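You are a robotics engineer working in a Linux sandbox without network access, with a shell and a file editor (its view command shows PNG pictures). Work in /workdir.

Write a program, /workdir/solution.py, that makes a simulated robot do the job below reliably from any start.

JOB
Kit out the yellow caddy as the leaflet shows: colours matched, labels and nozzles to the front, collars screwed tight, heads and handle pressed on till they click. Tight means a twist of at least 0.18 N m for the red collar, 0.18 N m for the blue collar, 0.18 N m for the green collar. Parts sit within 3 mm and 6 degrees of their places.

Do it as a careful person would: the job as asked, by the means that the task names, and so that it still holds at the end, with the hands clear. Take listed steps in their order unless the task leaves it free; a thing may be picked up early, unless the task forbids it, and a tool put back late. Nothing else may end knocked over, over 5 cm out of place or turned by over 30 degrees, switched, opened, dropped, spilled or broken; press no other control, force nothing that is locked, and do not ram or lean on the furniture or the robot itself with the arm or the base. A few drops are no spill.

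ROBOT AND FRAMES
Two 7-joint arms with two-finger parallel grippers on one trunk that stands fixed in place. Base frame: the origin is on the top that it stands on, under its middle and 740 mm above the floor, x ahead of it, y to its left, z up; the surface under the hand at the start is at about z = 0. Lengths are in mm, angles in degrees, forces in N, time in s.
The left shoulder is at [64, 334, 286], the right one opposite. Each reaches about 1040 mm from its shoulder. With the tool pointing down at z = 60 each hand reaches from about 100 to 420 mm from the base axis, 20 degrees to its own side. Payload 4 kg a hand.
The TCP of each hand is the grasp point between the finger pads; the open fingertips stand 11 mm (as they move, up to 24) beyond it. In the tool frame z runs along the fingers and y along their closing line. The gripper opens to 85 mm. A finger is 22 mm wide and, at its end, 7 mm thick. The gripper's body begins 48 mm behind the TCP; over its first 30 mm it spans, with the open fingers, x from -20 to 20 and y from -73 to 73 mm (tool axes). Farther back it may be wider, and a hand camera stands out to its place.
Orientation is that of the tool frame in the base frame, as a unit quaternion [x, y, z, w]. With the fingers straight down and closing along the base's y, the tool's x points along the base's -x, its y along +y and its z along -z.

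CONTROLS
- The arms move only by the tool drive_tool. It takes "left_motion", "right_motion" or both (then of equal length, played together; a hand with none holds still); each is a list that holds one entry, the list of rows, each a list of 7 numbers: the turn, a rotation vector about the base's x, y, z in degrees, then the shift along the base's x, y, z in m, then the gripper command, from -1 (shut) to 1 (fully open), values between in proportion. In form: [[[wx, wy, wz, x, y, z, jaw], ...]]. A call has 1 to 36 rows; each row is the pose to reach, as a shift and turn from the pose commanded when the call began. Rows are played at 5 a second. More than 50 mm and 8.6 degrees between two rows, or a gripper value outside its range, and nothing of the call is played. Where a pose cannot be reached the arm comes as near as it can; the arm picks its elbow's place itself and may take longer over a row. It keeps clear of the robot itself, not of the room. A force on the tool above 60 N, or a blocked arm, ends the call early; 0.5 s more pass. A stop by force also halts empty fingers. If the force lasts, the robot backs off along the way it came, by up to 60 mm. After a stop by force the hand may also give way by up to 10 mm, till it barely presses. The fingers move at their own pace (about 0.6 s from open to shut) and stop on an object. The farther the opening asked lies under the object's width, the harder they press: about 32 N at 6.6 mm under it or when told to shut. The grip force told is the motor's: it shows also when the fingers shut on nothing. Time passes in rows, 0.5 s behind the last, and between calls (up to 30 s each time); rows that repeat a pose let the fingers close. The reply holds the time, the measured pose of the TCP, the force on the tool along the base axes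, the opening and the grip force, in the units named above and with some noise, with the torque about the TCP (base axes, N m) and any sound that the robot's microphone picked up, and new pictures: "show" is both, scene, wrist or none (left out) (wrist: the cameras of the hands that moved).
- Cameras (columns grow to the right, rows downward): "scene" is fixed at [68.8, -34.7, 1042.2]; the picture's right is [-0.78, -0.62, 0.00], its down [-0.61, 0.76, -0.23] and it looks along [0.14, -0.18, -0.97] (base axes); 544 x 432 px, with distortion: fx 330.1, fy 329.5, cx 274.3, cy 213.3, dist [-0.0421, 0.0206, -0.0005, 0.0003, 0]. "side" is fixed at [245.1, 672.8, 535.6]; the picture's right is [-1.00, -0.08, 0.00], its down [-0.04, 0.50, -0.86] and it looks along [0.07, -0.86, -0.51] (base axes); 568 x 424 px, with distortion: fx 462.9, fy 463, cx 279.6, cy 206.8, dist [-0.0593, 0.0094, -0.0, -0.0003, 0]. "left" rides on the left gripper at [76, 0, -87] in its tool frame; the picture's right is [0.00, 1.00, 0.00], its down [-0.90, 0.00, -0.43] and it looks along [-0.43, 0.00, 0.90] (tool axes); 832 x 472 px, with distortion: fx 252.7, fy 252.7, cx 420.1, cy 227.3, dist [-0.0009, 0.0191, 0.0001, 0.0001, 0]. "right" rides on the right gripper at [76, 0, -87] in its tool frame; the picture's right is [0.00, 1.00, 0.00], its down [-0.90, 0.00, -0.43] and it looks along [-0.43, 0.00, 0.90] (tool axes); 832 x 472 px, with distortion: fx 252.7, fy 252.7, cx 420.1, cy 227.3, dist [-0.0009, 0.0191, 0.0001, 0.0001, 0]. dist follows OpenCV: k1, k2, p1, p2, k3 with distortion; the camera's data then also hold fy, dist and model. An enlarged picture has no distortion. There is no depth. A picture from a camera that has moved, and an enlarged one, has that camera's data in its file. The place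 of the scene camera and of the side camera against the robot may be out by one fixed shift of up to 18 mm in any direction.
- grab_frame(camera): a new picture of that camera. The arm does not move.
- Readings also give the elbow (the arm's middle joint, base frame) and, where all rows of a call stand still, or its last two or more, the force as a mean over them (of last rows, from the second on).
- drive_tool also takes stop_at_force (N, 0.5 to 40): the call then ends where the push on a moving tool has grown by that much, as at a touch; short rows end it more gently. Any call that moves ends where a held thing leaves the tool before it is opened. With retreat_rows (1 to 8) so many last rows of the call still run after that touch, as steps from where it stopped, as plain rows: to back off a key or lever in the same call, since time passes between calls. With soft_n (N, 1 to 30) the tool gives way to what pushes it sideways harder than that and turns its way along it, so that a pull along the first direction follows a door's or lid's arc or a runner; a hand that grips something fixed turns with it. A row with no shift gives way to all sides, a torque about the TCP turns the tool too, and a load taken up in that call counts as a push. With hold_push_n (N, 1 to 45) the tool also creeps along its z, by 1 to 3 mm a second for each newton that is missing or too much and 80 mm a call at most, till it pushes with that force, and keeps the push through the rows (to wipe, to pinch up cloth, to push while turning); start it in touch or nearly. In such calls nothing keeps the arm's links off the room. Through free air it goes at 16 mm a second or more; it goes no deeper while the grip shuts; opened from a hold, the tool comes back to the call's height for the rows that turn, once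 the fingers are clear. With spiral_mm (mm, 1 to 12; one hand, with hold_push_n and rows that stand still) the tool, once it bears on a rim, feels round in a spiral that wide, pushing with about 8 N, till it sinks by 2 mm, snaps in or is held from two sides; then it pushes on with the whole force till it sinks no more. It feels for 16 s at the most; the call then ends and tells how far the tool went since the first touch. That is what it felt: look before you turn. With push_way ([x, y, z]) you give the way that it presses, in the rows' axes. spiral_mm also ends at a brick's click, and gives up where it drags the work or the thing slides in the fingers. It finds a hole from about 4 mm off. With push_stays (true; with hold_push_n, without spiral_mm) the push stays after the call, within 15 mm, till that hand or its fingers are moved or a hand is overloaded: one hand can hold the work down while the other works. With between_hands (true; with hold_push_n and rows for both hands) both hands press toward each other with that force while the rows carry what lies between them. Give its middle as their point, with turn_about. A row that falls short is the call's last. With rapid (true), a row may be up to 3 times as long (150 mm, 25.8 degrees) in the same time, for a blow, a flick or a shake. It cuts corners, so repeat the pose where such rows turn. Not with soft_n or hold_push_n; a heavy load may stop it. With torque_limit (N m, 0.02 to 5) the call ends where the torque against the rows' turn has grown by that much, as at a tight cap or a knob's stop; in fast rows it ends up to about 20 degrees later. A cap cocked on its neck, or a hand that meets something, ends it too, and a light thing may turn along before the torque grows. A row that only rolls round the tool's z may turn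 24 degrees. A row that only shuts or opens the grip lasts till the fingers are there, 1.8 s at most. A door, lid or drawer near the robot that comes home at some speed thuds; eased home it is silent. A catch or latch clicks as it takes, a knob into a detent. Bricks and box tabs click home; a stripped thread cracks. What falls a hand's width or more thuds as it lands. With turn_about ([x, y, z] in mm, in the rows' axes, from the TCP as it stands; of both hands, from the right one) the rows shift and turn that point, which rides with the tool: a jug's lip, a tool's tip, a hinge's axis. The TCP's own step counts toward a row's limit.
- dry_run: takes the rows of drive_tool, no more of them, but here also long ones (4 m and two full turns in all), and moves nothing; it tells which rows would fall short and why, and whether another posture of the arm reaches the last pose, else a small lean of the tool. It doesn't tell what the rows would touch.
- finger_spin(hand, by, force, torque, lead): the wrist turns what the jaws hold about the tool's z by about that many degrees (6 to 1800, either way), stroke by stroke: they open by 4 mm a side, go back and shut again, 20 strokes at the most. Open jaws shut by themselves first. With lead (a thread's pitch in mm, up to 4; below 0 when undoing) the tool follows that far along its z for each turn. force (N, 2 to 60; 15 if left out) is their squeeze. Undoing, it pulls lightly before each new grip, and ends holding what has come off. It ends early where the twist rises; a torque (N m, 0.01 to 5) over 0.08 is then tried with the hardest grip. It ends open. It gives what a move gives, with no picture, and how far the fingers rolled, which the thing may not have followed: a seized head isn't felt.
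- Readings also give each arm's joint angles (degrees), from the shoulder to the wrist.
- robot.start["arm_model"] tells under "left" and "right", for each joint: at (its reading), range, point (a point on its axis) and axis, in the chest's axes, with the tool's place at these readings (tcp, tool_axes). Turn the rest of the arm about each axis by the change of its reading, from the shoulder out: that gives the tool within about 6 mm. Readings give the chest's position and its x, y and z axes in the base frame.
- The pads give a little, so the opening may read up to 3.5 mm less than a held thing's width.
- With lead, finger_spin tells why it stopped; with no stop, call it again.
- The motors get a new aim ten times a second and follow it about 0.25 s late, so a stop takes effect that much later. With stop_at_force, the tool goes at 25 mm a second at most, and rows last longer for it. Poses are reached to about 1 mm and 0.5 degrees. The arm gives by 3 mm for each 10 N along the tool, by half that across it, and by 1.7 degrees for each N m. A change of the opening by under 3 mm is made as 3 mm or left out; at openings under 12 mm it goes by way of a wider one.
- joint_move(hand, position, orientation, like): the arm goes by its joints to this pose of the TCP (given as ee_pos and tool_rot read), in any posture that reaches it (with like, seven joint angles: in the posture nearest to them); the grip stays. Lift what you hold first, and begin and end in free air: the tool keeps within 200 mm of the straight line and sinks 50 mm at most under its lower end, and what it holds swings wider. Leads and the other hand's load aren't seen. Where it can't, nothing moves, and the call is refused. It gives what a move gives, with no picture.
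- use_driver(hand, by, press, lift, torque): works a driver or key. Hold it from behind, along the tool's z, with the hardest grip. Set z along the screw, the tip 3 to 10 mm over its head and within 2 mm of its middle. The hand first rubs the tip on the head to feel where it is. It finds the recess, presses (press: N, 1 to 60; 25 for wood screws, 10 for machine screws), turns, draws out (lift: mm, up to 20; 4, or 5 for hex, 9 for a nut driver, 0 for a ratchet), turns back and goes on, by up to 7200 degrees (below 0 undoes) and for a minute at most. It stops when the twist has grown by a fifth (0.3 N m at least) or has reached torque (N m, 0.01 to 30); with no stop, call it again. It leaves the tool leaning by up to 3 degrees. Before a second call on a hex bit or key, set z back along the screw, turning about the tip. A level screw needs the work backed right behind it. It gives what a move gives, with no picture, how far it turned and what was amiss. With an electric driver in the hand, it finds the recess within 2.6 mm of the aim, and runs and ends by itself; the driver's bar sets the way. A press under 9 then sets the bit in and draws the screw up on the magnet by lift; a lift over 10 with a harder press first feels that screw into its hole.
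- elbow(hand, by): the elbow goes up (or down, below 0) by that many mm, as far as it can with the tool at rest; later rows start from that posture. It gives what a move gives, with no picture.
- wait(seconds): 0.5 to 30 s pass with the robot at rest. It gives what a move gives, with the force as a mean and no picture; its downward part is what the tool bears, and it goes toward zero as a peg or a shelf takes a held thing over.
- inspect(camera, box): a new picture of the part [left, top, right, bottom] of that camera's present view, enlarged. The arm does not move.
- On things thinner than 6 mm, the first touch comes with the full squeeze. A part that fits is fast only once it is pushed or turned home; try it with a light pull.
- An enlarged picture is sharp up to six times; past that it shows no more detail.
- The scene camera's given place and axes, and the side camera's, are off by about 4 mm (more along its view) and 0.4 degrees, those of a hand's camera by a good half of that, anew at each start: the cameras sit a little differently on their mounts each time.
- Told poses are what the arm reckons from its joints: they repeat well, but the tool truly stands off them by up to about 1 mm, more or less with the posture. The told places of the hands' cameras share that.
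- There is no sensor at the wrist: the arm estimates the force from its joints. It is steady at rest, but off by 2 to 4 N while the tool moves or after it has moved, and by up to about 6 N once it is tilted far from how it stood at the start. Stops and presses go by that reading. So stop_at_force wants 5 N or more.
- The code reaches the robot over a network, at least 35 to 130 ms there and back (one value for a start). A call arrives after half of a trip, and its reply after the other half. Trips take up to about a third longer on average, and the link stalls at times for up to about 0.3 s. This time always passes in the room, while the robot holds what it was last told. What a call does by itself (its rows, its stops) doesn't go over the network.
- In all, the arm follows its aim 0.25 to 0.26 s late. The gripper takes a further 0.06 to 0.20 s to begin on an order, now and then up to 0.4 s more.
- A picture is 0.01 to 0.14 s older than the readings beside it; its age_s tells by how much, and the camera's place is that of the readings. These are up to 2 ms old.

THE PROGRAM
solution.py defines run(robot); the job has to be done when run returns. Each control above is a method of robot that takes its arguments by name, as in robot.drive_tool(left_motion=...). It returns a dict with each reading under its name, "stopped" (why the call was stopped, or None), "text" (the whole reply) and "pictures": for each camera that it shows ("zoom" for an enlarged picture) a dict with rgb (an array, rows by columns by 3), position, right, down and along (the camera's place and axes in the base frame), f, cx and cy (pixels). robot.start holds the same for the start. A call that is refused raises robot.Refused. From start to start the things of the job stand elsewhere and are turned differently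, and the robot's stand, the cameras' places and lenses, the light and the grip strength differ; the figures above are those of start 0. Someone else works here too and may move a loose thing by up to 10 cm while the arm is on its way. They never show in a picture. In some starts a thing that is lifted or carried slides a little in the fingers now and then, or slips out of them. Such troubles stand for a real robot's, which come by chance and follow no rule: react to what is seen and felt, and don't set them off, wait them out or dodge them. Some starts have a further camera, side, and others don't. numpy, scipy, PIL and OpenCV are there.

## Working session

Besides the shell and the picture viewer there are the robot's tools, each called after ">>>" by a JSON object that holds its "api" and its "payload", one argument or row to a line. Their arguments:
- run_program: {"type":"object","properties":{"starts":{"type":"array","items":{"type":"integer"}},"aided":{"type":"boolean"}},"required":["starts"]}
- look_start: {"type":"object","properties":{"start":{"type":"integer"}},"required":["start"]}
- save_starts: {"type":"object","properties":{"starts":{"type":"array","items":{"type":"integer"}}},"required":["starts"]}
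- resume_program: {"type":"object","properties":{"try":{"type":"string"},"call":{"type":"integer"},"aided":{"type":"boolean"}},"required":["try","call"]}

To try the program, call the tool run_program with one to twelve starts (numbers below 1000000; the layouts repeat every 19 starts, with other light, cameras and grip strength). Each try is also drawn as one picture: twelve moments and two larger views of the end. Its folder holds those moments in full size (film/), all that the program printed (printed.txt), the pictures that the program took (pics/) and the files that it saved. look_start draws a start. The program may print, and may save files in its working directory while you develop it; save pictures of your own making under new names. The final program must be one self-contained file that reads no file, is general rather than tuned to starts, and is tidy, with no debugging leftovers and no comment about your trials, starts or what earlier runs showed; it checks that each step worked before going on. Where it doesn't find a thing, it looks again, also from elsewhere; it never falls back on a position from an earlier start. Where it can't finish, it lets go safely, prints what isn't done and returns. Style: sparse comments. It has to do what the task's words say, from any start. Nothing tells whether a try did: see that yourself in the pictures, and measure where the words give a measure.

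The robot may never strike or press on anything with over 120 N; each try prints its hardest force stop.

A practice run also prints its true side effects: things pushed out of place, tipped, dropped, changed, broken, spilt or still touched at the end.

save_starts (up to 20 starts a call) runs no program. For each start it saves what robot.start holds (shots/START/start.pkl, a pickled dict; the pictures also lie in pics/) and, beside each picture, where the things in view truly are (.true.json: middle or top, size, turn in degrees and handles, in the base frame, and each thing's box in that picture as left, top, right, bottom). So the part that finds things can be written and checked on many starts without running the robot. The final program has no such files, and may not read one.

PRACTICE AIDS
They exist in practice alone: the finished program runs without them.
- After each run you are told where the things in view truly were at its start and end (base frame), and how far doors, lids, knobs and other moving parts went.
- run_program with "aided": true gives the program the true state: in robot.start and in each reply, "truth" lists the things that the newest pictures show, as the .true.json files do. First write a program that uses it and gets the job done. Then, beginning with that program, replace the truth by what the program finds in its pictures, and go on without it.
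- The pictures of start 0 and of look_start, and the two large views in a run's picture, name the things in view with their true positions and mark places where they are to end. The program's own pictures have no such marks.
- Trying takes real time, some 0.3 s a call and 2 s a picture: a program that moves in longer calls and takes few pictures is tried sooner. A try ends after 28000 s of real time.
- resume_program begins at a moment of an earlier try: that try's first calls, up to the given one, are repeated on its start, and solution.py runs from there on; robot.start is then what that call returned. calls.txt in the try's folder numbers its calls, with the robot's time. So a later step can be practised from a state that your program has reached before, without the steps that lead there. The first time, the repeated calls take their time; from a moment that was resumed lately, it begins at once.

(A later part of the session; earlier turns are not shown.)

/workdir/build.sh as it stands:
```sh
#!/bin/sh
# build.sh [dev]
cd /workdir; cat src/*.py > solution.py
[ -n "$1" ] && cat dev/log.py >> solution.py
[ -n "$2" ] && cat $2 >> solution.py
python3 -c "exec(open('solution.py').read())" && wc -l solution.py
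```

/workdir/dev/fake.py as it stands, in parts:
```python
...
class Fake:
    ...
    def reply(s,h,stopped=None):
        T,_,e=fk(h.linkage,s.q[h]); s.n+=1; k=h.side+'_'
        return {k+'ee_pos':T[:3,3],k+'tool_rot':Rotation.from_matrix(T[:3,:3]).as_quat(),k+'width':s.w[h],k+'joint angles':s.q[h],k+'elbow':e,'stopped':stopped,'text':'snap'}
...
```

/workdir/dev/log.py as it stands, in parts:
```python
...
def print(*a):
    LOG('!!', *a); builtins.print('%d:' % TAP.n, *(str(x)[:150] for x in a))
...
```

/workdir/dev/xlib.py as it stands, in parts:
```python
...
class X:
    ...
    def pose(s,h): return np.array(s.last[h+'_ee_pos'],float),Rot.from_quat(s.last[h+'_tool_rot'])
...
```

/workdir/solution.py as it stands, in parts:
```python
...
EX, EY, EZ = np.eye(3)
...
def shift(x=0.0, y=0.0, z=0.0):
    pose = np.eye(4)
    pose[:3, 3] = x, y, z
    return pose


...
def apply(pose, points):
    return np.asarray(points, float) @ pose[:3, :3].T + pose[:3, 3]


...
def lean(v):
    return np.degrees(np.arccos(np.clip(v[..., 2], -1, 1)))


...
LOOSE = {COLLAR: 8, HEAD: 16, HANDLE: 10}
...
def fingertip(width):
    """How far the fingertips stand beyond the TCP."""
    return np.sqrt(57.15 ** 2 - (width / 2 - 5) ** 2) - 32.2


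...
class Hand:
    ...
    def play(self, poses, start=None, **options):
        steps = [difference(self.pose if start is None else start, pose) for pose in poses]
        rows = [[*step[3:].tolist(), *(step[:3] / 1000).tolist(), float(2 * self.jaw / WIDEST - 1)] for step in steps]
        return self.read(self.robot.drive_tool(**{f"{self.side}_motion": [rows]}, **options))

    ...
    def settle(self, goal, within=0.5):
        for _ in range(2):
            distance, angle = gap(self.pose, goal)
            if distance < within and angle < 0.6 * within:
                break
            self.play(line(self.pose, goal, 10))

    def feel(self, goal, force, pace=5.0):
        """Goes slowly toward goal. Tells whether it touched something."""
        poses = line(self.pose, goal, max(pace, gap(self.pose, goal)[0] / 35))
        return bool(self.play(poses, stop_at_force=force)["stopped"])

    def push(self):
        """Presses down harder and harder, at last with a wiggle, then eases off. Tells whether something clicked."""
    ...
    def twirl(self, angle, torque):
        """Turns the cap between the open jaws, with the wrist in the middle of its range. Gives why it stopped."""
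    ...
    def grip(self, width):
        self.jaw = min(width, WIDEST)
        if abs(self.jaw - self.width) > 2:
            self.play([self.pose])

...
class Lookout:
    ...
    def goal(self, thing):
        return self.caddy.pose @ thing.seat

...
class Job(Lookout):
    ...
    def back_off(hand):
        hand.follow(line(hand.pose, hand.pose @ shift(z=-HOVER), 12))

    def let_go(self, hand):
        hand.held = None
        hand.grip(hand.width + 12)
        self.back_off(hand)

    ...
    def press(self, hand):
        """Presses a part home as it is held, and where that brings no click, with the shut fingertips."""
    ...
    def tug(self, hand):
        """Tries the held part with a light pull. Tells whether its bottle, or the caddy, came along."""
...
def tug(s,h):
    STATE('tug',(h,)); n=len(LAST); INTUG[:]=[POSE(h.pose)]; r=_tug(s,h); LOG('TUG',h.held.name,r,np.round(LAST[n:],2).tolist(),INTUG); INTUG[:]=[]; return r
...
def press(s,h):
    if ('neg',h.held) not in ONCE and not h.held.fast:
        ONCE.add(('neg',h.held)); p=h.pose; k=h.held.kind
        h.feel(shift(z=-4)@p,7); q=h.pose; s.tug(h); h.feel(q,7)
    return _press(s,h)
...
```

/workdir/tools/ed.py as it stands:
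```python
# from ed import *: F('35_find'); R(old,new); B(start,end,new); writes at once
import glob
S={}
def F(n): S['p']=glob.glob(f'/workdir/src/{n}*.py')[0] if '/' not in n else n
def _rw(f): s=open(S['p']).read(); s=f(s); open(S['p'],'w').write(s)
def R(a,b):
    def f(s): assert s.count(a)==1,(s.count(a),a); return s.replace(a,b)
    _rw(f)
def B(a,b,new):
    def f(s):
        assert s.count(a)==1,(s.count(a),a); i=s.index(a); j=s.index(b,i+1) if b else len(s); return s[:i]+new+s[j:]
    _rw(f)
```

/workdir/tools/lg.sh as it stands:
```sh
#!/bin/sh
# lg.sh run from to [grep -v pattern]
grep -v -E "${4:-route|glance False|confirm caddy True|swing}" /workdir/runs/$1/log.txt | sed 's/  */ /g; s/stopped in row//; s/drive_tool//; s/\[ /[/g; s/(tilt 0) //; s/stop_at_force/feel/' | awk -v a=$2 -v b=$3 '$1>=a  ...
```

>>> {"api": "run_program", "payload": {
  "starts": [111,118,119,120,121,122],
  "aided": true
}}

```text
start 111: the program ran to its end; ended at 1486 s after 918 calls; force stops 0; side effects: none; picture: runs/039_start111/film.png
truly, at the start (base frame, mm): cleaning caddy middle [265.0, -53.0, 29.0], turned -86.0 degrees; red-banded sprayer bottle middle [108.0, 149.0, 70.0], turned 169.0 degrees; dip tube middle [360.0, -348.0, 88.0], turned -101.0 degrees; blue-banded sprayer bottle middle [331.0, 186.0, 70.0], turned 117.0 degrees; dip tube middle [348.0, -410.0, 88.0], turned -101.0 degrees; green-banded sprayer bottle middle [458.0, -182.0, 70.0], turned -61.0 degrees; dip tube middle [335.0, -473.0, 88.0], turned -101.0 degrees; scrubbing brush middle [167.0, 281.0, 59.0], turned 105.0 degrees; pumice block middle [428.0, -9.0, 38.0], turned -97.0 degrees; red collar middle [203.0, -381.0, 19.0], turned -101.0 degrees; red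 trigger head middle [246.0, -465.0, 20.0], turned -149.0 degrees; blue collar middle [190.0, -444.0, 19.0], turned -101.0 degrees; blue trigger head middle [286.0, -333.0, 46.0], turned -101.0 degrees; green collar middle [215.0, -318.0, 19.0], turned -101.0 degrees; green trigger head middle [274.0, -395.0, 46.0], turned -101.0 degrees; caddy handle middle [403.0, -452.0, 125.0], turned -101.0 degrees
truly, at the end (base frame, mm): cleaning caddy middle [268.0, -53.0, 29.0], turned -86.0 degrees; red-banded sprayer bottle middle [224.0, 36.0, 82.0], turned -84.0 degrees; dip tube middle [224.0, 36.0, 103.0], turned -40.0 degrees; blue-banded sprayer bottle middle [229.0, -56.0, 82.0], turned -87.0 degrees; dip tube middle [230.0, -56.0, 103.0], turned -20.0 degrees; green-banded sprayer bottle middle [237.0, -148.0, 82.0], turned -86.0 degrees; dip tube middle [236.0, -148.0, 103.0], turned -19.0 degrees; scrubbing brush middle [302.0, 41.0, 71.0], turned 73.0 degrees; pumice block middle [316.0, -142.0, 50.0], turned -86.0 degrees; red collar middle [224.0, 36.0, 146.0], turned -56.0 degrees; red trigger head middle [214.0, 35.0, 170.0], turned -86.0 degrees; blue collar middle [229.0, -56.0, 146.0], turned -5.0 degrees; blue trigger head middle [219.0, -57.0, 170.0], turned -86.0 degrees; green collar middle [237.0, -148.0, 146.0], turned -68.0 degrees; green trigger head middle [227.0, -149.0, 169.0], turned -87.0 degrees; caddy handle middle [310.0, -50.0, 129.0], turned 94.0 degrees
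918: The caddy is kitted out.

start 118: the program ran to its end; ended at 1146 s after 752 calls; force stops 0; side effects: none; picture: runs/039_start118/film.png
truly, at the start (base frame, mm): cleaning caddy middle [305.0, 132.0, 29.0], turned -91.0 degrees; red-banded sprayer bottle middle [476.0, 421.0, 70.0], turned -69.0 degrees; dip tube middle [331.0, -109.0, 88.0], turned -77.0 degrees; blue-banded sprayer bottle middle [464.0, 306.0, 70.0], turned -25.0 degrees; dip tube middle [346.0, -171.0, 88.0], turned -77.0 degrees; green-banded sprayer bottle middle [278.0, 505.0, 70.0], turned 27.0 degrees; dip tube middle [361.0, -234.0, 88.0], turned -77.0 degrees; scrubbing brush middle [307.0, 355.0, 59.0], turned -49.0 degrees; pumice block middle [165.0, 238.0, 38.0], turned 83.0 degrees; red collar middle [189.0, -199.0, 19.0], turned 90.0 degrees; red trigger head middle [287.0, -251.0, 46.0], turned -77.0 degrees; blue collar middle [217.0, -267.0, 19.0], turned -77.0 degrees; blue trigger head middle [258.0, -126.0, 46.0], turned -77.0 degrees; green collar middle [187.0, -143.0, 19.0], turned -77.0 degrees; green trigger head middle [272.0, -188.0, 46.0], turned -77.0 degrees; caddy handle middle [414.0, -186.0, 125.0], turned -77.0 degrees
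truly, at the end (base frame, mm): cleaning caddy middle [310.0, 132.0, 29.0], turned -91.0 degrees; red-banded sprayer bottle middle [273.0, 224.0, 82.0], turned -90.0 degrees; dip tube middle [273.0, 224.0, 103.0], turned -43.0 degrees; blue-banded sprayer bottle middle [272.0, 132.0, 82.0], turned -91.0 degrees; dip tube middle [271.0, 39.0, 103.0], turned -14.0 degrees; green-banded sprayer bottle middle [271.0, 40.0, 82.0], turned -91.0 degrees; dip tube middle [272.0, 132.0, 103.0], turned -32.0 degrees; scrubbing brush middle [353.0, 223.0, 71.0], turned -109.0 degrees; pumice block middle [350.0, 40.0, 50.0], turned 89.0 degrees; red collar middle [273.0, 224.0, 146.0], turned 91.0 degrees; red trigger head middle [263.0, 224.0, 170.0], turned -91.0 degrees; blue collar middle [272.0, 132.0, 146.0], turned -122.0 degrees; blue trigger head middle [262.0, 132.0, 169.0], turned -90.0 degrees; green collar middle [271.0, 40.0, 146.0], turned -135.0 degrees; green trigger head middle [261.0, 40.0, 170.0], turned -91.0 degrees; caddy handle middle [352.0, 131.0, 129.0], turned -91.0 degrees
752: The caddy is kitted out.

start 119: the program ran to its end; ended at 1161 s after 746 calls; force stops 0; side effects: none; picture: runs/039_start119/film.png
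truly, at the start (base frame, mm): cleaning caddy middle [236.0, 173.0, 29.0], turned 90.0 degrees; red-banded sprayer bottle middle [412.0, 503.0, 70.0], turned 39.0 degrees; dip tube middle [377.0, -63.0, 88.0], turned -84.0 degrees; blue-banded sprayer bottle middle [33.0, 175.0, 70.0], turned -33.0 degrees; dip tube middle [384.0, -126.0, 88.0], turned -84.0 degrees; green-banded sprayer bottle middle [389.0, 297.0, 70.0], turned 158.0 degrees; dip tube middle [391.0, -190.0, 88.0], turned -84.0 degrees; scrubbing brush middle [290.0, 455.0, 59.0], turned 170.0 degrees; pumice block middle [223.0, 417.0, 38.0], turned -105.0 degrees; red collar middle [237.0, -143.0, 19.0], turned -84.0 degrees; red trigger head middle [316.0, -198.0, 46.0], turned -84.0 degrees; blue collar middle [244.0, -207.0, 19.0], turned -84.0 degrees; blue trigger head middle [302.0, -71.0, 46.0], turned -84.0 degrees; green collar middle [226.0, -61.0, 19.0], turned 176.0 degrees; green trigger head middle [309.0, -135.0, 46.0], turned -84.0 degrees; caddy handle middle [450.0, -149.0, 125.0], turned -84.0 degrees
truly, at the end (base frame, mm): cleaning caddy middle [229.0, 173.0, 29.0], turned 89.0 degrees; red-banded sprayer bottle middle [266.0, 80.0, 82.0], turned 89.0 degrees; dip tube middle [270.0, 265.0, 103.0], turned -22.0 degrees; blue-banded sprayer bottle middle [268.0, 173.0, 82.0], turned 89.0 degrees; dip tube middle [266.0, 80.0, 103.0], turned -60.0 degrees; green-banded sprayer bottle middle [269.0, 265.0, 82.0], turned 89.0 degrees; dip tube middle [268.0, 173.0, 103.0], turned -39.0 degrees; scrubbing brush middle [186.0, 83.0, 71.0], turned 94.0 degrees; pumice block middle [190.0, 266.0, 50.0], turned -91.0 degrees; red collar middle [266.0, 80.0, 146.0], turned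 -55.0 degrees; red trigger head middle [276.0, 80.0, 170.0], turned 89.0 degrees; blue collar middle [268.0, 173.0, 146.0], turned -86.0 degrees; blue trigger head middle [278.0, 173.0, 169.0], turned 89.0 degrees; green collar middle [269.0, 265.0, 146.0], turned 176.0 degrees; green trigger head middle [279.0, 265.0, 169.0], turned 90.0 degrees; caddy handle middle [187.0, 174.0, 129.0], turned -91.0 degrees
746: The caddy is kitted out.

start 120: the program ran to its end; ended at 1141 s after 719 calls; force stops 0; side effects: none; picture: runs/039_start120/film.png
truly, at the start (base frame, mm): cleaning caddy middle [239.0, -14.0, 29.0], turned 5.0 degrees; red-banded sprayer bottle middle [311.0, 277.0, 70.0], turned -64.0 degrees; dip tube middle [317.0, -186.0, 88.0], turned -85.0 degrees; blue-banded sprayer bottle middle [367.0, 151.0, 70.0], turned 24.0 degrees; dip tube middle [323.0, -249.0, 88.0], turned -85.0 degrees; green-banded sprayer bottle middle [449.0, 365.0, 70.0], turned 126.0 degrees; dip tube middle [329.0, -313.0, 88.0], turned -85.0 degrees; scrubbing brush middle [87.0, 164.0, 59.0], turned -174.0 degrees; pumice block middle [245.0, 150.0, 38.0], turned -117.0 degrees; red collar middle [176.0, -263.0, 19.0], turned -85.0 degrees; red trigger head middle [254.0, -320.0, 46.0], turned -85.0 degrees; blue collar middle [182.0, -327.0, 19.0], turned -85.0 degrees; blue trigger head middle [242.0, -193.0, 46.0], turned -85.0 degrees; green collar middle [170.0, -199.0, 19.0], turned -85.0 degrees; green trigger head middle [248.0, -256.0, 46.0], turned -85.0 degrees; caddy handle middle [388.0, -273.0, 125.0], turned -85.0 degrees
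truly, at the end (base frame, mm): cleaning caddy middle [239.0, -7.0, 29.0], turned 5.0 degrees; red-banded sprayer bottle middle [150.0, -54.0, 82.0], turned 5.0 degrees; dip tube middle [242.0, -44.0, 103.0], turned -68.0 degrees; blue-banded sprayer bottle middle [242.0, -45.0, 82.0], turned 5.0 degrees; dip tube middle [150.0, -54.0, 103.0], turned -100.0 degrees; green-banded sprayer bottle middle [335.0, -37.0, 82.0], turned 5.0 degrees; dip tube middle [334.0, -36.0, 103.0], turned -43.0 degrees; scrubbing brush middle [143.0, 26.0, 71.0], turned 161.0 degrees; pumice block middle [326.0, 43.0, 50.0], turned 5.0 degrees; red collar middle [150.0, -54.0, 146.0], turned -85.0 degrees; red trigger head middle [151.0, -64.0, 169.0], turned 5.0 degrees; blue collar middle [242.0, -45.0, 146.0], turned -60.0 degrees; blue trigger head middle [243.0, -55.0, 171.0], turned 6.0 degrees; green collar middle [335.0, -37.0, 146.0], turned -110.0 degrees; green trigger head middle [335.0, -47.0, 170.0], turned 6.0 degrees; caddy handle middle [235.0, 35.0, 129.0], turned 5.0 degrees
719: The caddy is kitted out.

start 121: the program ran to its end; ended at 1694 s after 1088 calls; force stops 0; side effects: none; picture: runs/039_start121/film.png
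truly, at the start (base frame, mm): cleaning caddy middle [227.0, 53.0, 29.0], turned -86.0 degrees; red-banded sprayer bottle middle [363.0, 159.0, 70.0], turned -84.0 degrees; dip tube middle [331.0, -172.0, 88.0], turned -83.0 degrees; blue-banded sprayer bottle middle [224.0, 284.0, 70.0], turned -19.0 degrees; dip tube middle [339.0, -235.0, 88.0], turned -83.0 degrees; green-banded sprayer bottle middle [45.0, 178.0, 70.0], turned 111.0 degrees; dip tube middle [347.0, -299.0, 88.0], turned -83.0 degrees; scrubbing brush middle [404.0, 441.0, 59.0], turned -125.0 degrees; pumice block middle [171.0, 417.0, 38.0], turned 151.0 degrees; red collar middle [192.0, -254.0, 19.0], turned -83.0 degrees; red trigger head middle [272.0, -308.0, 46.0], turned -83.0 degrees; blue collar middle [200.0, -317.0, 19.0], turned -83.0 degrees; blue trigger head middle [256.0, -181.0, 46.0], turned -83.0 degrees; green collar middle [184.0, -190.0, 19.0], turned -83.0 degrees; green trigger head middle [264.0, -245.0, 46.0], turned -83.0 degrees; caddy handle middle [405.0, -257.0, 125.0], turned -83.0 degrees
truly, at the end (base frame, mm): cleaning caddy middle [235.0, 54.0, 29.0], turned -87.0 degrees; red-banded sprayer bottle middle [191.0, 144.0, 82.0], turned -87.0 degrees; dip tube middle [197.0, 51.0, 103.0], turned -27.0 degrees; blue-banded sprayer bottle middle [197.0, 52.0, 82.0], turned -85.0 degrees; dip tube middle [191.0, 144.0, 103.0], turned 179.0 degrees; green-banded sprayer bottle middle [201.0, -40.0, 82.0], turned -87.0 degrees; dip tube middle [201.0, -42.0, 103.0], turned -25.0 degrees; scrubbing brush middle [271.0, 148.0, 71.0], turned -133.0 degrees; pumice block middle [282.0, -37.0, 50.0], turned 94.0 degrees; red collar middle [191.0, 144.0, 147.0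], turned -56.0 degrees; red trigger head middle [181.0, 144.0, 171.0], turned -86.0 degrees; blue collar middle [197.0, 52.0, 146.0], turned -88.0 degrees; blue trigger head middle [187.0, 51.0, 170.0], turned -87.0 degrees; green collar middle [202.0, -40.0, 146.0], turned -59.0 degrees; green trigger head middle [192.0, -42.0, 169.0], turned -87.0 degrees; caddy handle middle [277.0, 56.0, 129.0], turned -87.0 degrees
170: Setback: the red dip tube slipped out
281: Setback: the red dip tube slipped out
1088: The caddy is kitted out.

start 122: the program ran to its end; ended at 1047 s after 639 calls; force stops 0; side effects: none; picture: runs/039_start122/film.png
truly, at the start (base frame, mm): cleaning caddy middle [335.0, 8.0, 29.0], turned 177.0 degrees; red-banded sprayer bottle middle [301.0, 282.0, 70.0], turned 42.0 degrees; dip tube middle [373.0, -217.0, 88.0], turned -95.0 degrees; blue-banded sprayer bottle middle [392.0, 320.0, 70.0], turned 168.0 degrees; dip tube middle [367.0, -281.0, 88.0], turned -95.0 degrees; green-banded sprayer bottle middle [200.0, 294.0, 70.0], turned 114.0 degrees; dip tube middle [361.0, -345.0, 88.0], turned -95.0 degrees; scrubbing brush middle [112.0, 102.0, 59.0], turned 155.0 degrees; pumice block middle [247.0, 178.0, 38.0], turned 18.0 degrees; red collar middle [219.0, -267.0, 19.0], turned -95.0 degrees; red trigger head middle [285.0, -338.0, 46.0], turned -95.0 degrees; blue collar middle [213.0, -331.0, 19.0], turned -95.0 degrees; blue trigger head middle [298.0, -210.0, 46.0], turned -95.0 degrees; green collar middle [226.0, -203.0, 19.0], turned -95.0 degrees; green trigger head middle [292.0, -274.0, 46.0], turned -95.0 degrees; caddy handle middle [427.0, -317.0, 125.0], turned -95.0 degrees
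truly, at the end (base frame, mm): cleaning caddy middle [337.0, 1.0, 29.0], turned 177.0 degrees; red-banded sprayer bottle middle [430.0, 34.0, 82.0], turned 177.0 degrees; dip tube middle [430.0, 34.0, 103.0], turned -70.0 degrees; blue-banded sprayer bottle middle [339.0, 39.0, 82.0], turned 178.0 degrees; dip tube middle [338.0, 40.0, 103.0], turned -48.0 degrees; green-banded sprayer bottle middle [246.0, 45.0, 82.0], turned 177.0 degrees; dip tube middle [247.0, 44.0, 103.0], turned -20.0 degrees; scrubbing brush middle [426.0, -48.0, 71.0], turned 113.0 degrees; pumice block middle [243.0, -36.0, 50.0], turned 177.0 degrees; red collar middle [430.0, 34.0, 146.0], turned -141.0 degrees; red trigger head middle [431.0, 44.0, 170.0], turned 177.0 degrees; blue collar middle [339.0, 39.0, 146.0], turned -78.0 degrees; blue trigger head middle [339.0, 49.0, 169.0], turned 177.0 degrees; green collar middle [246.0, 45.0, 146.0], turned -77.0 degrees; green trigger head middle [248.0, 54.0, 170.0], turned 177.0 degrees; caddy handle middle [334.0, -41.0, 129.0], turned -3.0 degrees
639: The caddy is kitted out.
```

```bash
cd /workdir; cat > tools/tugs.sh <<'X'
for r in "$@"; do echo $r; grep "TUG\|pop" $r/log.txt | python3 -c "
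import sys,re
for l in sys.stdin:
    if 'TUG' not in l: print(l[:100]); continue
    a,b=l.split('[\'(',1); pose,rest=b.split(\"',\",1); T=eval('['+rest)
    print(' '.join(a.split()),pose,[(round(y[0][2]-x[0][2]),round(y[0][0]-x[0][0]),y[1]) for x,y in zip(*T)])
"; done
X
sh tools/tugs.sh runs/039_*; grep "====\|!!\|transfer\|heard" runs/039_start121/log.txt | cut -c1-150 | sed -n 1,32p
```

```text
runs/039_start111
633 1098 TUG blue head True [0.74, 0.22] 225 -56 194|4 0) [(16, 1, 0), (16, 0, 1)]
651 1117 TUG green head True [0.72, 0.2] 232 -148 193|4 0) [(16, 0, 0), (16, 0, 0)]
748 1251 TUG red head True [0.67, 0.18] 219 36 194|4 0) [(16, 0, 0), (16, 1, 1)]
876 1428 TUG handle True [0.72, 0.47] 306 -50 243|94 7) [(9, 5, 1), (11, 2, 1)]
runs/039_start118
545 894 TUG blue head True [0.72, 0.26] 265 132 193|-1 0) [(16, 0, 1), (16, 1, 1)]
564 912 TUG green head True [0.62, 0.21] 261 40 192|-1 1) [(16, 0, 0), (16, 1, 0)]
583 930 TUG red head True [0.67, 0.19] 266 224 192|-1 0) [(16, 0, 0), (17, 0, 1)]
730 1116 TUG handle True [0.74, 0.58] 346 132 243|89 0) [(3, 4, 1), (5, 2, 1)]
runs/039_start119
556 921 TUG red head True [0.71, 0.19] 273 80 194|180 0) [(16, 0, 0), (17, -1, 1)]
574 939 TUG blue head True [0.73, 0.19] 275 173 194|180 0) [(16, 0, 0), (17, 0, 0)]
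592 957 TUG green head True [0.74, 0.19] 277 264 194|180 0) [(16, 0, 0), (16, 1, 0)]
729 1138 TUG handle True [0.73, 0.46] 194 174 243|89 0) [(4, -6, 2), (6, -3, 2)]
runs/039_start120
468 833 TUG blue head True [0.72, 0.32] 244 -53 195|-84 0) [(16, 0, 0), (16, 0, 1)]
486 850 TUG green head True [0.65, 0.29] 334 -45 196|-84 0) [(16, 1, 0), (17, 1, 0)]
505 869 TUG red head True [0.74, 0.38] 152 -62 195|-85 0) [(16, 0, 1), (16, -1, 0)]
545 915 TUG blue head True [0.81, 0.22] 243 -54 196|96 0) [(16, -1, 0), (16, 0, 1)]
683 1091 TUG handle True [0.75, 0.46] 237 28 243|5 8) [(4, 0, 2), (6, -1, 2)]
runs/039_start121
740 1277 TUG blue head True [0.67, 0.14] 187 51 195|4 1) [(16, 0, 0), (16, 0, 1)]
776 1320 TUG green head True [0.69, 0.18] 194 -40 194|3 0) [(17, 0, 1), (16, 0, 1)]
815 1368 TUG red head True [0.7, 0.15] 184 143 196|3 0) [(16, 0, 0), (16, 0, 1)]
1065 1662 TUG handle True [0.72, 0.44] 269 57 243|93 8) [(4, 7, 2), (6, 3, 2)]
runs/039_start122
455 818 TUG blue head True [0.64, 0.21] 338 49 194|-93 0) [(17, -1, 0), (17, 0, 0)]
475 838 TUG red head True [0.68, 0.22] 430 43 194|-93 0) [(16, 0, 0), (16, -1, 1)]
512 881 TUG green head True [0.78, 0.39] 246 54 196|88 1) [(17, 0, 0), (16, -1, 1)]
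619 1021 TUG handle True [0.73, 0.45] 331 -33 245|177 8) [(2, 0, 2), (5, 0, 2)]
  37    43    transfer red bottle right (363 159 97|96 0) w 54.0/70.0 c 0
  69   114  install ======== red bottle done=True
  69   114    transfer blue bottle right (224 285 97|71 0) w 54.0/70.0 c 0
  93   148  install ======== blue bottle done=True
  93   148    transfer green bottle right (48 176 147|-38 15) w 27.5/43.5 c 60
 118   182  install ======== green bottle done=True
 124   190    transfer blue dip tube right (332 -171 171|95 0) w 12/28 c 12
 151   232  install ======== blue dip tube done=True
 151   232    transfer red dip tube right (340 -235 167|33 0) w 12/28 c 0
 170   262   . drive_tool {} right [281.1, 78.6, 358.1] F [2.6, 0.1, 1.3] w 0.0 ['heard: thud', 'stopped in row 7 (right hand): the held thing left th
 170   262  !! Setback: the red dip tube slipped out
 262   414    transfer red dip tube left (312 66 38|-19 0) w 6/22 c 225 stop (376 -2 13|-30 94) cpu 12
 281   463  !! Setback: the red dip tube slipped out
 284   469  . drive_tool {} left [475.3, 168.8, 319.0] F [0.1, 0.7, 0.0] w 85.2 ['heard: thud']
 321   519    transfer green dip tube right (347 -298 167|-20 0) w 12/28 c 0
 360   573  install ======== green dip tube done=True
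 360   573    transfer red dip tube right (384 185 31|137 33) w 12/28 c 24
 439   683  install ======== red dip tube done=True cpu 9
 439   683    transfer green collar left (185 -189 33|-20 0) w 36/52 c 0
 489   814  install ======== green collar done=True cpu 3
 489   814    transfer red collar left (195 -253 33|-19 8) w 36/52 c 0
 512   852  install ======== red collar done=False cpu 4
 512   852    transfer blue collar left (201 -316 33|-18 0) w 36/52 c 0
 553   967  install ======== blue collar done=True cpu 4
 553   967    transfer red collar right (184 143 170|78 0) w 36/52 c 0
 600  1089  install ======== red collar done=True
 600  1089    transfer blue head right (265 -179 73|7 4) w 24.0/40.0 c 0
 623  1123   . drive_tool {'hold_push_n': 35} right [190.6, 52.2, 195.1] F [-0.9, -6.8, 33.6] w 24.0 ['heard: snap']
 629  1130  install ======== blue head done=True
 629  1130    transfer green head left (272 -243 73|7 4) w 24.0/40.0 c 0
 667  1188   . drive_tool {'hold_push_n': 45} left [195.9, -43.0, 181.3] F [0.2, 6.0, 39.7] w 23.6 ['heard: snap']
 673  1195  install ======== green head done=True
```

```bash
cd /workdir; grep "blue head\|heard\|hold_push" runs/039_start120/log.txt | cut -c1-170 | sed -n 1,32p; tools/lg.sh 039_start121 660 674 | cut -c1-170; grep "red head" runs/039_start121/log.txt | grep inspect | cut -c1-170
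```

```text
  36    40   spot blue head True at [ 241.7 -192.2   46.6] yaw -85 lean 3.7 ERR [-0.3  0.8  0.6] 0.1 (tilt 3) sup 0.73
  36    40   spot blue head True at [ 242.  -192.3   46.6] yaw -85 lean 3.7 ERR [-0.   0.7  0.6] 0.1 (tilt 3) sup 0.75
 362   682    transfer blue head left (249 -192 73|-175 4) w 24.0/40.0 c 0
 370   693    confirm blue head True at [ 241.5 -192.5   46.6] yaw -85 lean 3.7 ERR [-0.5  0.5  0.6] 0.3 (tilt 3) sup 0.84
 375   700   take blue head w 24.0 q [ 64.6  47.4 -13.4  81.6  17.1  52.3  90. ]
 381   707   check_hold blue head at [243.4 -60.9 222. ] yaw 5 lean 0.1 ERR [-0.6  0.1  1. ] -0.5 (tilt 1) sup 0.66 [-0.1 -0.1  0.   0.  -0.3  0.1]
 386   715   . drive_tool {'hold_push_n': 25} left [243.8, -57.4, 200.8] F [-0.7, 5.1, 23.3] w 24.0 []
 387   718   . drive_tool {'hold_push_n': 35} left [244.1, -57.5, 196.0] F [-2.5, 6.8, 34.9] w 24.0 []
 388   720   . drive_tool {'hold_push_n': 45} left [244.1, -58.4, 196.1] F [-2.9, 8.1, 46.1] w 24.0 []
 389   722   . drive_tool {'hold_push_n': 45} left [244.2, -58.5, 196.1] F [-3.3, 6.5, 45.3] w 24.0 []
 390   725   . drive_tool {'hold_push_n': 4} left [243.1, -56.6, 196.4] F [0.9, 0.1, 3.9] w 24.0 []
 395   732   . drive_tool {'stop_at_force': 7} left [243.0, -51.7, 224.5] F [-0.8, 1.1, 2.3] w 0.0 ['heard: snap', 'stopped in row 8 (left hand): FORCE']
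 396   734   . drive_tool {'hold_push_n': 25} left [243.5, -53.8, 224.3] F [-2.0, 5.1, 23.8] w 0.0 []
 397   737   . drive_tool {'hold_push_n': 35} left [243.7, -54.0, 224.2] F [-1.5, 7.0, 34.6] w 0.0 []
 398   739   . drive_tool {'hold_push_n': 45} left [244.1, -55.6, 224.2] F [-2.9, 6.3, 45.4] w 0.0 []
 399   741   . drive_tool {'hold_push_n': 45} left [244.2, -54.7, 224.0] F [-2.2, 7.1, 44.7] w 0.0 []
 400   744   . drive_tool {'hold_push_n': 4} left [243.7, -52.4, 224.4] F [1.1, 0.9, 4.2] w 0.0 []
 404   747   inspect blue head True at [244.4 -61.9 169.6] yaw 6 lean 0.1 ERR [-0.6  0.1 -0.4] 0.0 (tilt 2) sup 0.78
 404   747  install ======== blue head done=False
 423   776   . drive_tool {'hold_push_n': 25} left [335.4, -45.3, 195.6] F [-2.6, 3.3, 18.8] w 24.0 ['heard: snap']
 424   778   . drive_tool {'hold_push_n': 4} left [335.0, -45.1, 195.7] F [-0.7, 1.8, 4.2] w 24.0 []
 449   813   . drive_tool {'hold_push_n': 25} left [150.9, -64.6, 195.9] F [-0.4, 6.5, 19.6] w 24.0 ['heard: snap']
 450   815   . drive_tool {'hold_push_n': 4} left [150.6, -64.2, 194.9] F [0.2, 2.1, 3.8] w 24.0 []
 455   819    transfer blue head left (244 -53 195|-84 0) w 24.0/40.0 c 0
 459   823    inspect blue head True at [244.5 -62.  169.6] yaw 6 lean 0.1 ERR [-0.5 -0.  -1.4] 0.2 (tilt 1) sup 0.78
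 462   830   take blue head w 24.0 q [ 64.4  22.6   0.4 100.2  -0.3  57.4  20.3]
 468   833   TUG blue head True [0.72, 0.32] ['(244 -53 195|-84 0)', [([244.0, -53.0, 82.0], 0), ([245.0, -62.0, 171.0], 1)], [([244.0, -53.0, 98.0], 0), ([245.0, -62.0, 
 473   837   inspect blue head True at [244.3 -62.2 169.6] yaw 6 lean 0.2 ERR [-0.7  0.8 -1.4] 0.2 (tilt 1) sup 0.80
 473   837  install ======== blue head done=True
 510   873    transfer blue head right (244 -53 195|96 0) w 24.0/40.0 c 0
 534   904    inspect blue head True at [245.  -63.2 170. ] yaw 6 lean 0.4 ERR [-0.  -0.2 -1. ] 0.1 (tilt 0) sup 0.80
 538   911   take blue head w 24.0 q [ 53.9  11.6  -1.7 116.2  -0.3  52.3  40.6]
660 check_hold green head at [184.5 -40.9 224.1] yaw -87 lean 1.1 ERR [1.5 0.1 1.1] 0.2 (tilt 4) sup 0.72 [-0. -0.1 -0. -0. -1.2 0.3]
661 confirm green collar True at [195.2 -40.3 146.5] yaw -87 lean 0.1 ERR [0.2 0.7 0.5] 0.0 sup 0.81
664 .  {'feel': 7} left [194.3, -40.6, 204.4] F [0.2, 1.3, 0.9] w 24.0 []
665 .  {'hold_push_n': 25} left [194.9, -41.7, 196.3] F [-1.1, 4.5, 25.2] w 24.0 []
666 .  {'hold_push_n': 35} left [194.2, -42.4, 195.4] F [-1.9, 4.8, 33.5] w 24.0 []
667 .  {'hold_push_n': 45} left [195.9, -43.0, 181.3] F [0.2, 6.0, 39.7] w 23.6 ['heard: snap']
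668 .  {'hold_push_n': 4} left [194.6, -40.8, 181.5] F [1.6, 0.8, 4.4] w 23.6 []
673 inspect green head True at [184.1 -40.9 169.2] yaw -86 lean 0.6 ERR [0.1 0.1 0.2] -0.3 sup 0.82
673 install ======== green head done=True
673 transfer red head right (281 -305 73|7 4) w 24.0/40.0 c 0
 723  1258   inspect red head True at [173.5 142.5 169.7] yaw -86 lean 0.2 ERR [-0.5  0.5 -1.3] 0.0 (tilt 1) sup 0.86
 805  1357    inspect red head True at [173.  142.6 169.8] yaw -86 lean 0.4 ERR [-0.   0.6 -1.2] -0.4 (tilt 0) sup 0.85
 820  1372   inspect red head True at [172.8 143.4 169.7] yaw -86 lean 0.4 ERR [-0.2  0.4 -1.3] -0.1 (tilt 0) sup 0.86
 861  1431  inspect red head True at [173.6 143.  171.5] yaw -86 lean 0.3 ERR [0.6 0.  0.5] -0.1 (tilt 0) sup 0.73
```

```bash
cd /workdir; PYTHONPATH=tools python3 - <<'E'
from ed import *
F('40')
R("""        self.snags, self.pops = [], []
""","""        self.snags, self.pops, self.clicked = [], [], False
""")
R("""        if "pop" in reply.get("heard", ""):
""","""        heard = reply.get("heard") or ""
        self.clicked |= "snap" in heard or "click" in heard
        if "pop" in heard:
""")
B("    def push(self):","    def twirl(self",'''    def push(self):
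        """Presses down harder and harder, at last with a wiggle, till something has clicked. Then eases off."""
        def bear(force, sway=0.0):
            poses = [shift(sway * np.sin(a), sway * np.sin(2 * a)) @ self.pose for a in np.linspace(0, 2 * np.pi, 9)]
            self.play(poses, hold_push_n=force, push_way=[0, 0, -1])

        floor = self.pose[2, 3] - 25
        for effort in ((25,), (35,), (45,), (45, 1.5)):
            bear(*effort)
            if self.clicked or self.pose[2, 3] < floor:
                break
        bear(4)

''')
F('55')
B("    def press(self, hand):","    def tug(self, hand):",'''    def press(self, hand):
        """Presses a part home as it is held, and where that brings no click, with the shut fingertips."""
        thing, hand.clicked = hand.held, False
        hand.push()
        self.let_go(hand)
        if not hand.clicked and lean(-hand.pose[:3, 2]) < 25:
            hand.grip(0)
            top = apply(self.goal(thing), thing.kind.mesh.high * EZ)
            tool = shift(*top - apply(hand.pose, fingertip(0) * EZ)) @ hand.pose
            hand.settle(shift(z=30) @ tool, 1)
            if hand.feel(shift(z=-8) @ tool, 7):
                hand.push()
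            self.back_off(hand)
        thing.fast = thing.fast or hand.clicked

''')
R("hand.pose, shift(z=LOOSE[hand.held.kind]) @ hand.pose","hand.pose, shift(z=15) @ hand.pose")
R("""        hand.held.aboard = False
""","""        hand.held.aboard, hand.held.fast = False, hand.held.kind not in LOOSE
""")
F('dev/fake.py')
R("'text':'snap'}","'text':'snap','heard':'snap'}")
E
./build.sh; awk 'length>120' solution.py; export OMP_NUM_THREADS=1 OPENBLAS_NUM_THREADS=1; echo 0 1 5 8 | xargs -P2 -n2 python3 dev/fake.py full | sort -n | cut -c1-200
```

```text
1979 solution.py
0 68s n643 el19 sag92 wall240 q3 42 [] [] l0 r0 r0 r0 r0 r0 r15 r22 l23 l0 l0 l0 l0 l0 l0 r4 l19 r13> r45 l0 l8 r23 r8
1 52s n504 el7 sag89 wall77 q3 39 [] [] r0 r0 l0 l32> r0 r0 r0 r0 r8 l0 r0 r0 r4 r4 l4 l8 l22 r15
5 30s n446 el4 sag88 wall46 q3 45 [] [] l8 r15 l15 r0 r0 r8 r0 l0 l0 r4 r4 r4 l0 r23 r0
8 34s n390 el5 sag71 wall192 q3 53 [] [] l0 l15 r0 r0 r0 r8 l0 l0 l0 l4 l4 l19 r8 r0 r8
```

>>> {"api": "run_program", "payload": {
  "starts": [123,124,125,126,127,128]
}}

```text
start 123: the program ran to its end; ended at 1193 s after 726 calls; force stops 0; side effects: none; picture: runs/040_start123/film.png
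truly, at the start (base frame, mm): cleaning caddy middle [305.0, 120.0, 29.0], turned -90.0 degrees; red-banded sprayer bottle middle [175.0, 319.0, 70.0], turned -30.0 degrees; dip tube middle [294.0, -67.0, 88.0], turned -92.0 degrees; blue-banded sprayer bottle middle [396.0, 333.0, 70.0], turned 135.0 degrees; dip tube middle [292.0, -131.0, 88.0], turned -92.0 degrees; green-banded sprayer bottle middle [303.0, 427.0, 70.0], turned 149.0 degrees; dip tube middle [290.0, -195.0, 88.0], turned -92.0 degrees; scrubbing brush middle [438.0, 497.0, 59.0], turned -73.0 degrees; pumice block middle [421.0, 227.0, 38.0], turned -87.0 degrees; red collar middle [144.0, -126.0, 19.0], turned -92.0 degrees; red trigger head middle [215.0, -192.0, 46.0], turned -92.0 degrees; blue collar middle [127.0, -192.0, 19.0], turned 70.0 degrees; blue trigger head middle [219.0, -65.0, 46.0], turned -92.0 degrees; green collar middle [146.0, -62.0, 19.0], turned -92.0 degrees; green trigger head middle [217.0, -128.0, 46.0], turned -92.0 degrees; caddy handle middle [354.0, -163.0, 125.0], turned -92.0 degrees
truly, at the end (base frame, mm): cleaning caddy middle [305.0, 120.0, 29.0], turned -90.0 degrees; red-banded sprayer bottle middle [267.0, 212.0, 82.0], turned -92.0 degrees; dip tube middle [267.0, 120.0, 103.0], turned -79.0 degrees; blue-banded sprayer bottle middle [267.0, 121.0, 82.0], turned -90.0 degrees; dip tube middle [267.0, 213.0, 103.0], turned -37.0 degrees; green-banded sprayer bottle middle [266.0, 29.0, 82.0], turned -90.0 degrees; dip tube middle [266.0, 28.0, 103.0], turned -82.0 degrees; scrubbing brush middle [346.0, 212.0, 71.0], turned -49.0 degrees; pumice block middle [347.0, 29.0, 50.0], turned -90.0 degrees; red collar middle [267.0, 212.0, 146.0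], turned -41.0 degrees; red trigger head middle [257.0, 213.0, 170.0], turned -90.0 degrees; blue collar middle [267.0, 121.0, 146.0], turned 22.0 degrees; blue trigger head middle [257.0, 120.0, 169.0], turned -91.0 degrees; green collar middle [266.0, 29.0, 146.0], turned -76.0 degrees; green trigger head middle [257.0, 28.0, 169.0], turned -90.0 degrees; caddy handle middle [347.0, 120.0, 129.0], turned -90.0 degrees
The caddy is kitted out.

start 124: the program ran to its end; ended at 1074 s after 634 calls; force stops 0; side effects: none; picture: runs/040_start124/film.png
truly, at the start (base frame, mm): cleaning caddy middle [321.0, 28.0, 29.0], turned -92.0 degrees; red-banded sprayer bottle middle [321.0, 232.0, 70.0], turned 59.0 degrees; dip tube middle [363.0, -234.0, 88.0], turned -106.0 degrees; blue-banded sprayer bottle middle [415.0, 218.0, 70.0], turned -178.0 degrees; dip tube middle [346.0, -295.0, 88.0], turned -106.0 degrees; green-banded sprayer bottle middle [211.0, 247.0, 70.0], turned 109.0 degrees; dip tube middle [328.0, -357.0, 88.0], turned -106.0 degrees; scrubbing brush middle [406.0, 446.0, 59.0], turned 33.0 degrees; pumice block middle [148.0, 59.0, 38.0], turned -9.0 degrees; red collar middle [204.0, -254.0, 19.0], turned -106.0 degrees; red trigger head middle [255.0, -336.0, 46.0], turned -106.0 degrees; blue collar middle [186.0, -316.0, 19.0], turned -106.0 degrees; blue trigger head middle [291.0, -213.0, 46.0], turned -106.0 degrees; green collar middle [221.0, -193.0, 19.0], turned -106.0 degrees; green trigger head middle [273.0, -274.0, 46.0], turned -106.0 degrees; caddy handle middle [398.0, -342.0, 125.0], turned -106.0 degrees
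truly, at the end (base frame, mm): cleaning caddy middle [321.0, 28.0, 29.0], turned -92.0 degrees; red-banded sprayer bottle middle [286.0, 122.0, 82.0], turned -92.0 degrees; dip tube middle [287.0, 121.0, 103.0], turned -65.0 degrees; blue-banded sprayer bottle middle [283.0, 29.0, 82.0], turned -93.0 degrees; dip tube middle [283.0, 30.0, 103.0], turned -58.0 degrees; green-banded sprayer bottle middle [279.0, -62.0, 82.0], turned -93.0 degrees; dip tube middle [279.0, -63.0, 103.0], turned -51.0 degrees; scrubbing brush middle [367.0, 119.0, 71.0], turned 42.0 degrees; pumice block middle [361.0, -65.0, 50.0], turned -92.0 degrees; red collar middle [286.0, 122.0, 146.0], turned -118.0 degrees; red trigger head middle [276.0, 122.0, 170.0], turned -93.0 degrees; blue collar middle [283.0, 29.0, 146.0], turned -105.0 degrees; blue trigger head middle [273.0, 30.0, 170.0], turned -92.0 degrees; green collar middle [279.0, -62.0, 146.0], turned -40.0 degrees; green trigger head middle [270.0, -62.0, 169.0], turned -92.0 degrees; caddy handle middle [363.0, 27.0, 129.0], turned -93.0 degrees
The caddy is kitted out.

start 125: the program ran to its end; ended at 1117 s after 690 calls; force stops 0; side effects: none; picture: runs/040_start125/film.png
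truly, at the start (base frame, mm): cleaning caddy middle [305.0, 111.0, 29.0], turned -83.0 degrees; red-banded sprayer bottle middle [499.0, 492.0, 70.0], turned -126.0 degrees; dip tube middle [370.0, -117.0, 88.0], turned -98.0 degrees; blue-banded sprayer bottle middle [446.0, 312.0, 70.0], turned -102.0 degrees; dip tube middle [361.0, -181.0, 88.0], turned -98.0 degrees; green-banded sprayer bottle middle [451.0, 70.0, 70.0], turned -108.0 degrees; dip tube middle [352.0, -244.0, 88.0], turned -98.0 degrees; scrubbing brush middle [255.0, 426.0, 59.0], turned 112.0 degrees; pumice block middle [281.0, 325.0, 38.0], turned 5.0 degrees; red collar middle [215.0, -159.0, 19.0], turned -98.0 degrees; red trigger head middle [277.0, -233.0, 46.0], turned -98.0 degrees; blue collar middle [205.0, -222.0, 19.0], turned -98.0 degrees; blue trigger head middle [296.0, -106.0, 46.0], turned -98.0 degrees; green collar middle [224.0, -96.0, 19.0], turned -98.0 degrees; green trigger head middle [286.0, -169.0, 46.0], turned -98.0 degrees; caddy handle middle [419.0, -219.0, 125.0], turned -98.0 degrees
truly, at the end (base frame, mm): cleaning caddy middle [305.0, 111.0, 29.0], turned -83.0 degrees; red-banded sprayer bottle middle [255.0, 197.0, 82.0], turned -84.0 degrees; dip tube middle [277.0, 15.0, 103.0], turned -59.0 degrees; blue-banded sprayer bottle middle [266.0, 106.0, 82.0], turned -83.0 degrees; dip tube middle [267.0, 106.0, 103.0], turned -57.0 degrees; green-banded sprayer bottle middle [277.0, 15.0, 82.0], turned -83.0 degrees; dip tube middle [255.0, 197.0, 103.0], turned -21.0 degrees; scrubbing brush middle [335.0, 206.0, 71.0], turned 55.0 degrees; pumice block middle [356.0, 26.0, 50.0], turned -83.0 degrees; red collar middle [255.0, 197.0, 146.0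], turned -62.0 degrees; red trigger head middle [245.0, 196.0, 169.0], turned -83.0 degrees; blue collar middle [266.0, 106.0, 146.0], turned -65.0 degrees; blue trigger head middle [256.0, 106.0, 169.0], turned -83.0 degrees; green collar middle [277.0, 15.0, 146.0], turned -139.0 degrees; green trigger head middle [268.0, 14.0, 169.0], turned -83.0 degrees; caddy handle middle [346.0, 116.0, 129.0], turned 97.0 degrees
The caddy is kitted out.

start 126: the program ran to its end; ended at 1420 s after 893 calls; force stops 0; side effects: none; picture: runs/040_start126/film.png
truly, at the start (base frame, mm): cleaning caddy middle [293.0, 158.0, 29.0], turned -86.0 degrees; red-banded sprayer bottle middle [119.0, 435.0, 70.0], turned -73.0 degrees; dip tube middle [311.0, -97.0, 88.0], turned -104.0 degrees; blue-banded sprayer bottle middle [82.0, 202.0, 70.0], turned -176.0 degrees; dip tube middle [296.0, -159.0, 88.0], turned -104.0 degrees; green-banded sprayer bottle middle [303.0, 361.0, 70.0], turned 116.0 degrees; dip tube middle [280.0, -221.0, 88.0], turned -104.0 degrees; scrubbing brush middle [419.0, 280.0, 59.0], turned -65.0 degrees; pumice block middle [389.0, 417.0, 38.0], turned -54.0 degrees; red collar middle [152.0, -123.0, 19.0], turned -104.0 degrees; red trigger head middle [207.0, -203.0, 46.0], turned -104.0 degrees; blue collar middle [137.0, -185.0, 19.0], turned -104.0 degrees; blue trigger head middle [238.0, -79.0, 46.0], turned -104.0 degrees; green collar middle [168.0, -61.0, 19.0], turned -104.0 degrees; green trigger head middle [222.0, -141.0, 46.0], turned -104.0 degrees; caddy handle middle [350.0, -203.0, 125.0], turned -104.0 degrees
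truly, at the end (base frame, mm): cleaning caddy middle [292.0, 158.0, 29.0], turned -87.0 degrees; red-banded sprayer bottle middle [249.0, 247.0, 82.0], turned -87.0 degrees; dip tube middle [260.0, 64.0, 103.0], turned -90.0 degrees; blue-banded sprayer bottle middle [254.0, 156.0, 82.0], turned -86.0 degrees; dip tube middle [254.0, 157.0, 103.0], turned -77.0 degrees; green-banded sprayer bottle middle [259.0, 64.0, 82.0], turned -87.0 degrees; dip tube middle [250.0, 248.0, 103.0], turned 2.0 degrees; scrubbing brush middle [328.0, 252.0, 71.0], turned -93.0 degrees; pumice block middle [341.0, 69.0, 50.0], turned 93.0 degrees; red collar middle [249.0, 247.0, 146.0], turned -167.0 degrees; red trigger head middle [239.0, 247.0, 170.0], turned -86.0 degrees; blue collar middle [254.0, 156.0, 146.0], turned -67.0 degrees; blue trigger head middle [244.0, 156.0, 170.0], turned -86.0 degrees; green collar middle [259.0, 64.0, 146.0], turned 144.0 degrees; green trigger head middle [250.0, 63.0, 170.0], turned -86.0 degrees; caddy handle middle [334.0, 161.0, 129.0], turned 93.0 degrees
Setback: the red dip tube slipped out
The caddy is kitted out.

start 127: the program ran to its end; ended at 1216 s after 754 calls; force stops 0; side effects: none; picture: runs/040_start127/film.png
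truly, at the start (base frame, mm): cleaning caddy middle [251.0, 11.0, 29.0], turned -90.0 degrees; red-banded sprayer bottle middle [134.0, 195.0, 70.0], turned -94.0 degrees; dip tube middle [363.0, -222.0, 88.0], turned -105.0 degrees; blue-banded sprayer bottle middle [456.0, 294.0, 70.0], turned 85.0 degrees; dip tube middle [346.0, -283.0, 88.0], turned -105.0 degrees; green-banded sprayer bottle middle [402.0, 10.0, 70.0], turned 147.0 degrees; dip tube middle [329.0, -345.0, 88.0], turned -105.0 degrees; scrubbing brush middle [222.0, 233.0, 59.0], turned 52.0 degrees; pumice block middle [223.0, 323.0, 38.0], turned -179.0 degrees; red collar middle [203.0, -244.0, 19.0], turned -105.0 degrees; red trigger head middle [256.0, -325.0, 46.0], turned -105.0 degrees; blue collar middle [179.0, -323.0, 19.0], turned -110.0 degrees; blue trigger head middle [290.0, -201.0, 46.0], turned -105.0 degrees; green collar middle [220.0, -182.0, 19.0], turned -105.0 degrees; green trigger head middle [273.0, -263.0, 46.0], turned -105.0 degrees; caddy handle middle [399.0, -329.0, 125.0], turned -105.0 degrees
truly, at the end (base frame, mm): cleaning caddy middle [251.0, 11.0, 29.0], turned -90.0 degrees; red-banded sprayer bottle middle [212.0, 102.0, 82.0], turned -90.0 degrees; dip tube middle [212.0, 102.0, 103.0], turned -48.0 degrees; blue-banded sprayer bottle middle [212.0, 11.0, 82.0], turned -91.0 degrees; dip tube middle [213.0, 11.0, 103.0], turned -91.0 degrees; green-banded sprayer bottle middle [212.0, -82.0, 82.0], turned -90.0 degrees; dip tube middle [213.0, -82.0, 103.0], turned -118.0 degrees; scrubbing brush middle [291.0, 103.0, 71.0], turned -8.0 degrees; pumice block middle [292.0, -80.0, 50.0], turned -90.0 degrees; red collar middle [212.0, 102.0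, 146.0], turned -146.0 degrees; red trigger head middle [202.0, 102.0, 170.0], turned -89.0 degrees; blue collar middle [212.0, 11.0, 146.0], turned 161.0 degrees; blue trigger head middle [202.0, 11.0, 170.0], turned -90.0 degrees; green collar middle [212.0, -82.0, 146.0], turned 177.0 degrees; green trigger head middle [203.0, -82.0, 170.0], turned -89.0 degrees; caddy handle middle [293.0, 11.0, 129.0], turned -90.0 degrees
Setback: the green bottle slipped out
The caddy is kitted out.

start 128: the program ran to its end; ended at 1390 s after 849 calls; force stops 0; side effects: none; picture: runs/040_start128/film.png
truly, at the start (base frame, mm): cleaning caddy middle [305.0, 20.0, 29.0], turned -90.0 degrees; red-banded sprayer bottle middle [444.0, 14.0, 70.0], turned 68.0 degrees; dip tube middle [344.0, -246.0, 88.0], turned -105.0 degrees; blue-banded sprayer bottle middle [413.0, 414.0, 70.0], turned 62.0 degrees; dip tube middle [327.0, -308.0, 88.0], turned -105.0 degrees; green-banded sprayer bottle middle [137.0, 50.0, 70.0], turned -165.0 degrees; dip tube middle [310.0, -370.0, 88.0], turned -105.0 degrees; scrubbing brush middle [199.0, 256.0, 59.0], turned 51.0 degrees; pumice block middle [348.0, 237.0, 38.0], turned 4.0 degrees; red collar middle [185.0, -269.0, 19.0], turned -105.0 degrees; red trigger head middle [237.0, -350.0, 46.0], turned -105.0 degrees; blue collar middle [156.0, -332.0, 19.0], turned -46.0 degrees; blue trigger head middle [271.0, -226.0, 46.0], turned -105.0 degrees; green collar middle [202.0, -207.0, 19.0], turned -105.0 degrees; green trigger head middle [254.0, -288.0, 46.0], turned -105.0 degrees; caddy handle middle [380.0, -354.0, 125.0], turned -105.0 degrees
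truly, at the end (base frame, mm): cleaning caddy middle [305.0, 20.0, 29.0], turned -90.0 degrees; red-banded sprayer bottle middle [267.0, 112.0, 82.0], turned -91.0 degrees; dip tube middle [268.0, 112.0, 103.0], turned -57.0 degrees; blue-banded sprayer bottle middle [267.0, 21.0, 82.0], turned -90.0 degrees; dip tube middle [268.0, 20.0, 103.0], turned -43.0 degrees; green-banded sprayer bottle middle [267.0, -72.0, 82.0], turned -90.0 degrees; dip tube middle [267.0, -72.0, 103.0], turned -91.0 degrees; scrubbing brush middle [347.0, 112.0, 71.0], turned -16.0 degrees; pumice block middle [346.0, -72.0, 50.0], turned 91.0 degrees; red collar middle [267.0, 112.0, 146.0], turned -146.0 degrees; red trigger head middle [257.0, 112.0, 170.0], turned -90.0 degrees; blue collar middle [267.0, 21.0, 147.0], turned -67.0 degrees; blue trigger head middle [257.0, 20.0, 170.0], turned -91.0 degrees; green collar middle [267.0, -72.0, 146.0], turned -111.0 degrees; green trigger head middle [257.0, -72.0, 169.0], turned -89.0 degrees; caddy handle middle [347.0, 20.0, 129.0], turned -90.0 degrees
Setback: the green bottle slipped out
Setback: the handle slipped out
The caddy is kitted out.
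```

```bash
cd /workdir; cp solution.py /workdir/dev/final_v1.py
```

```text
(no output)
```

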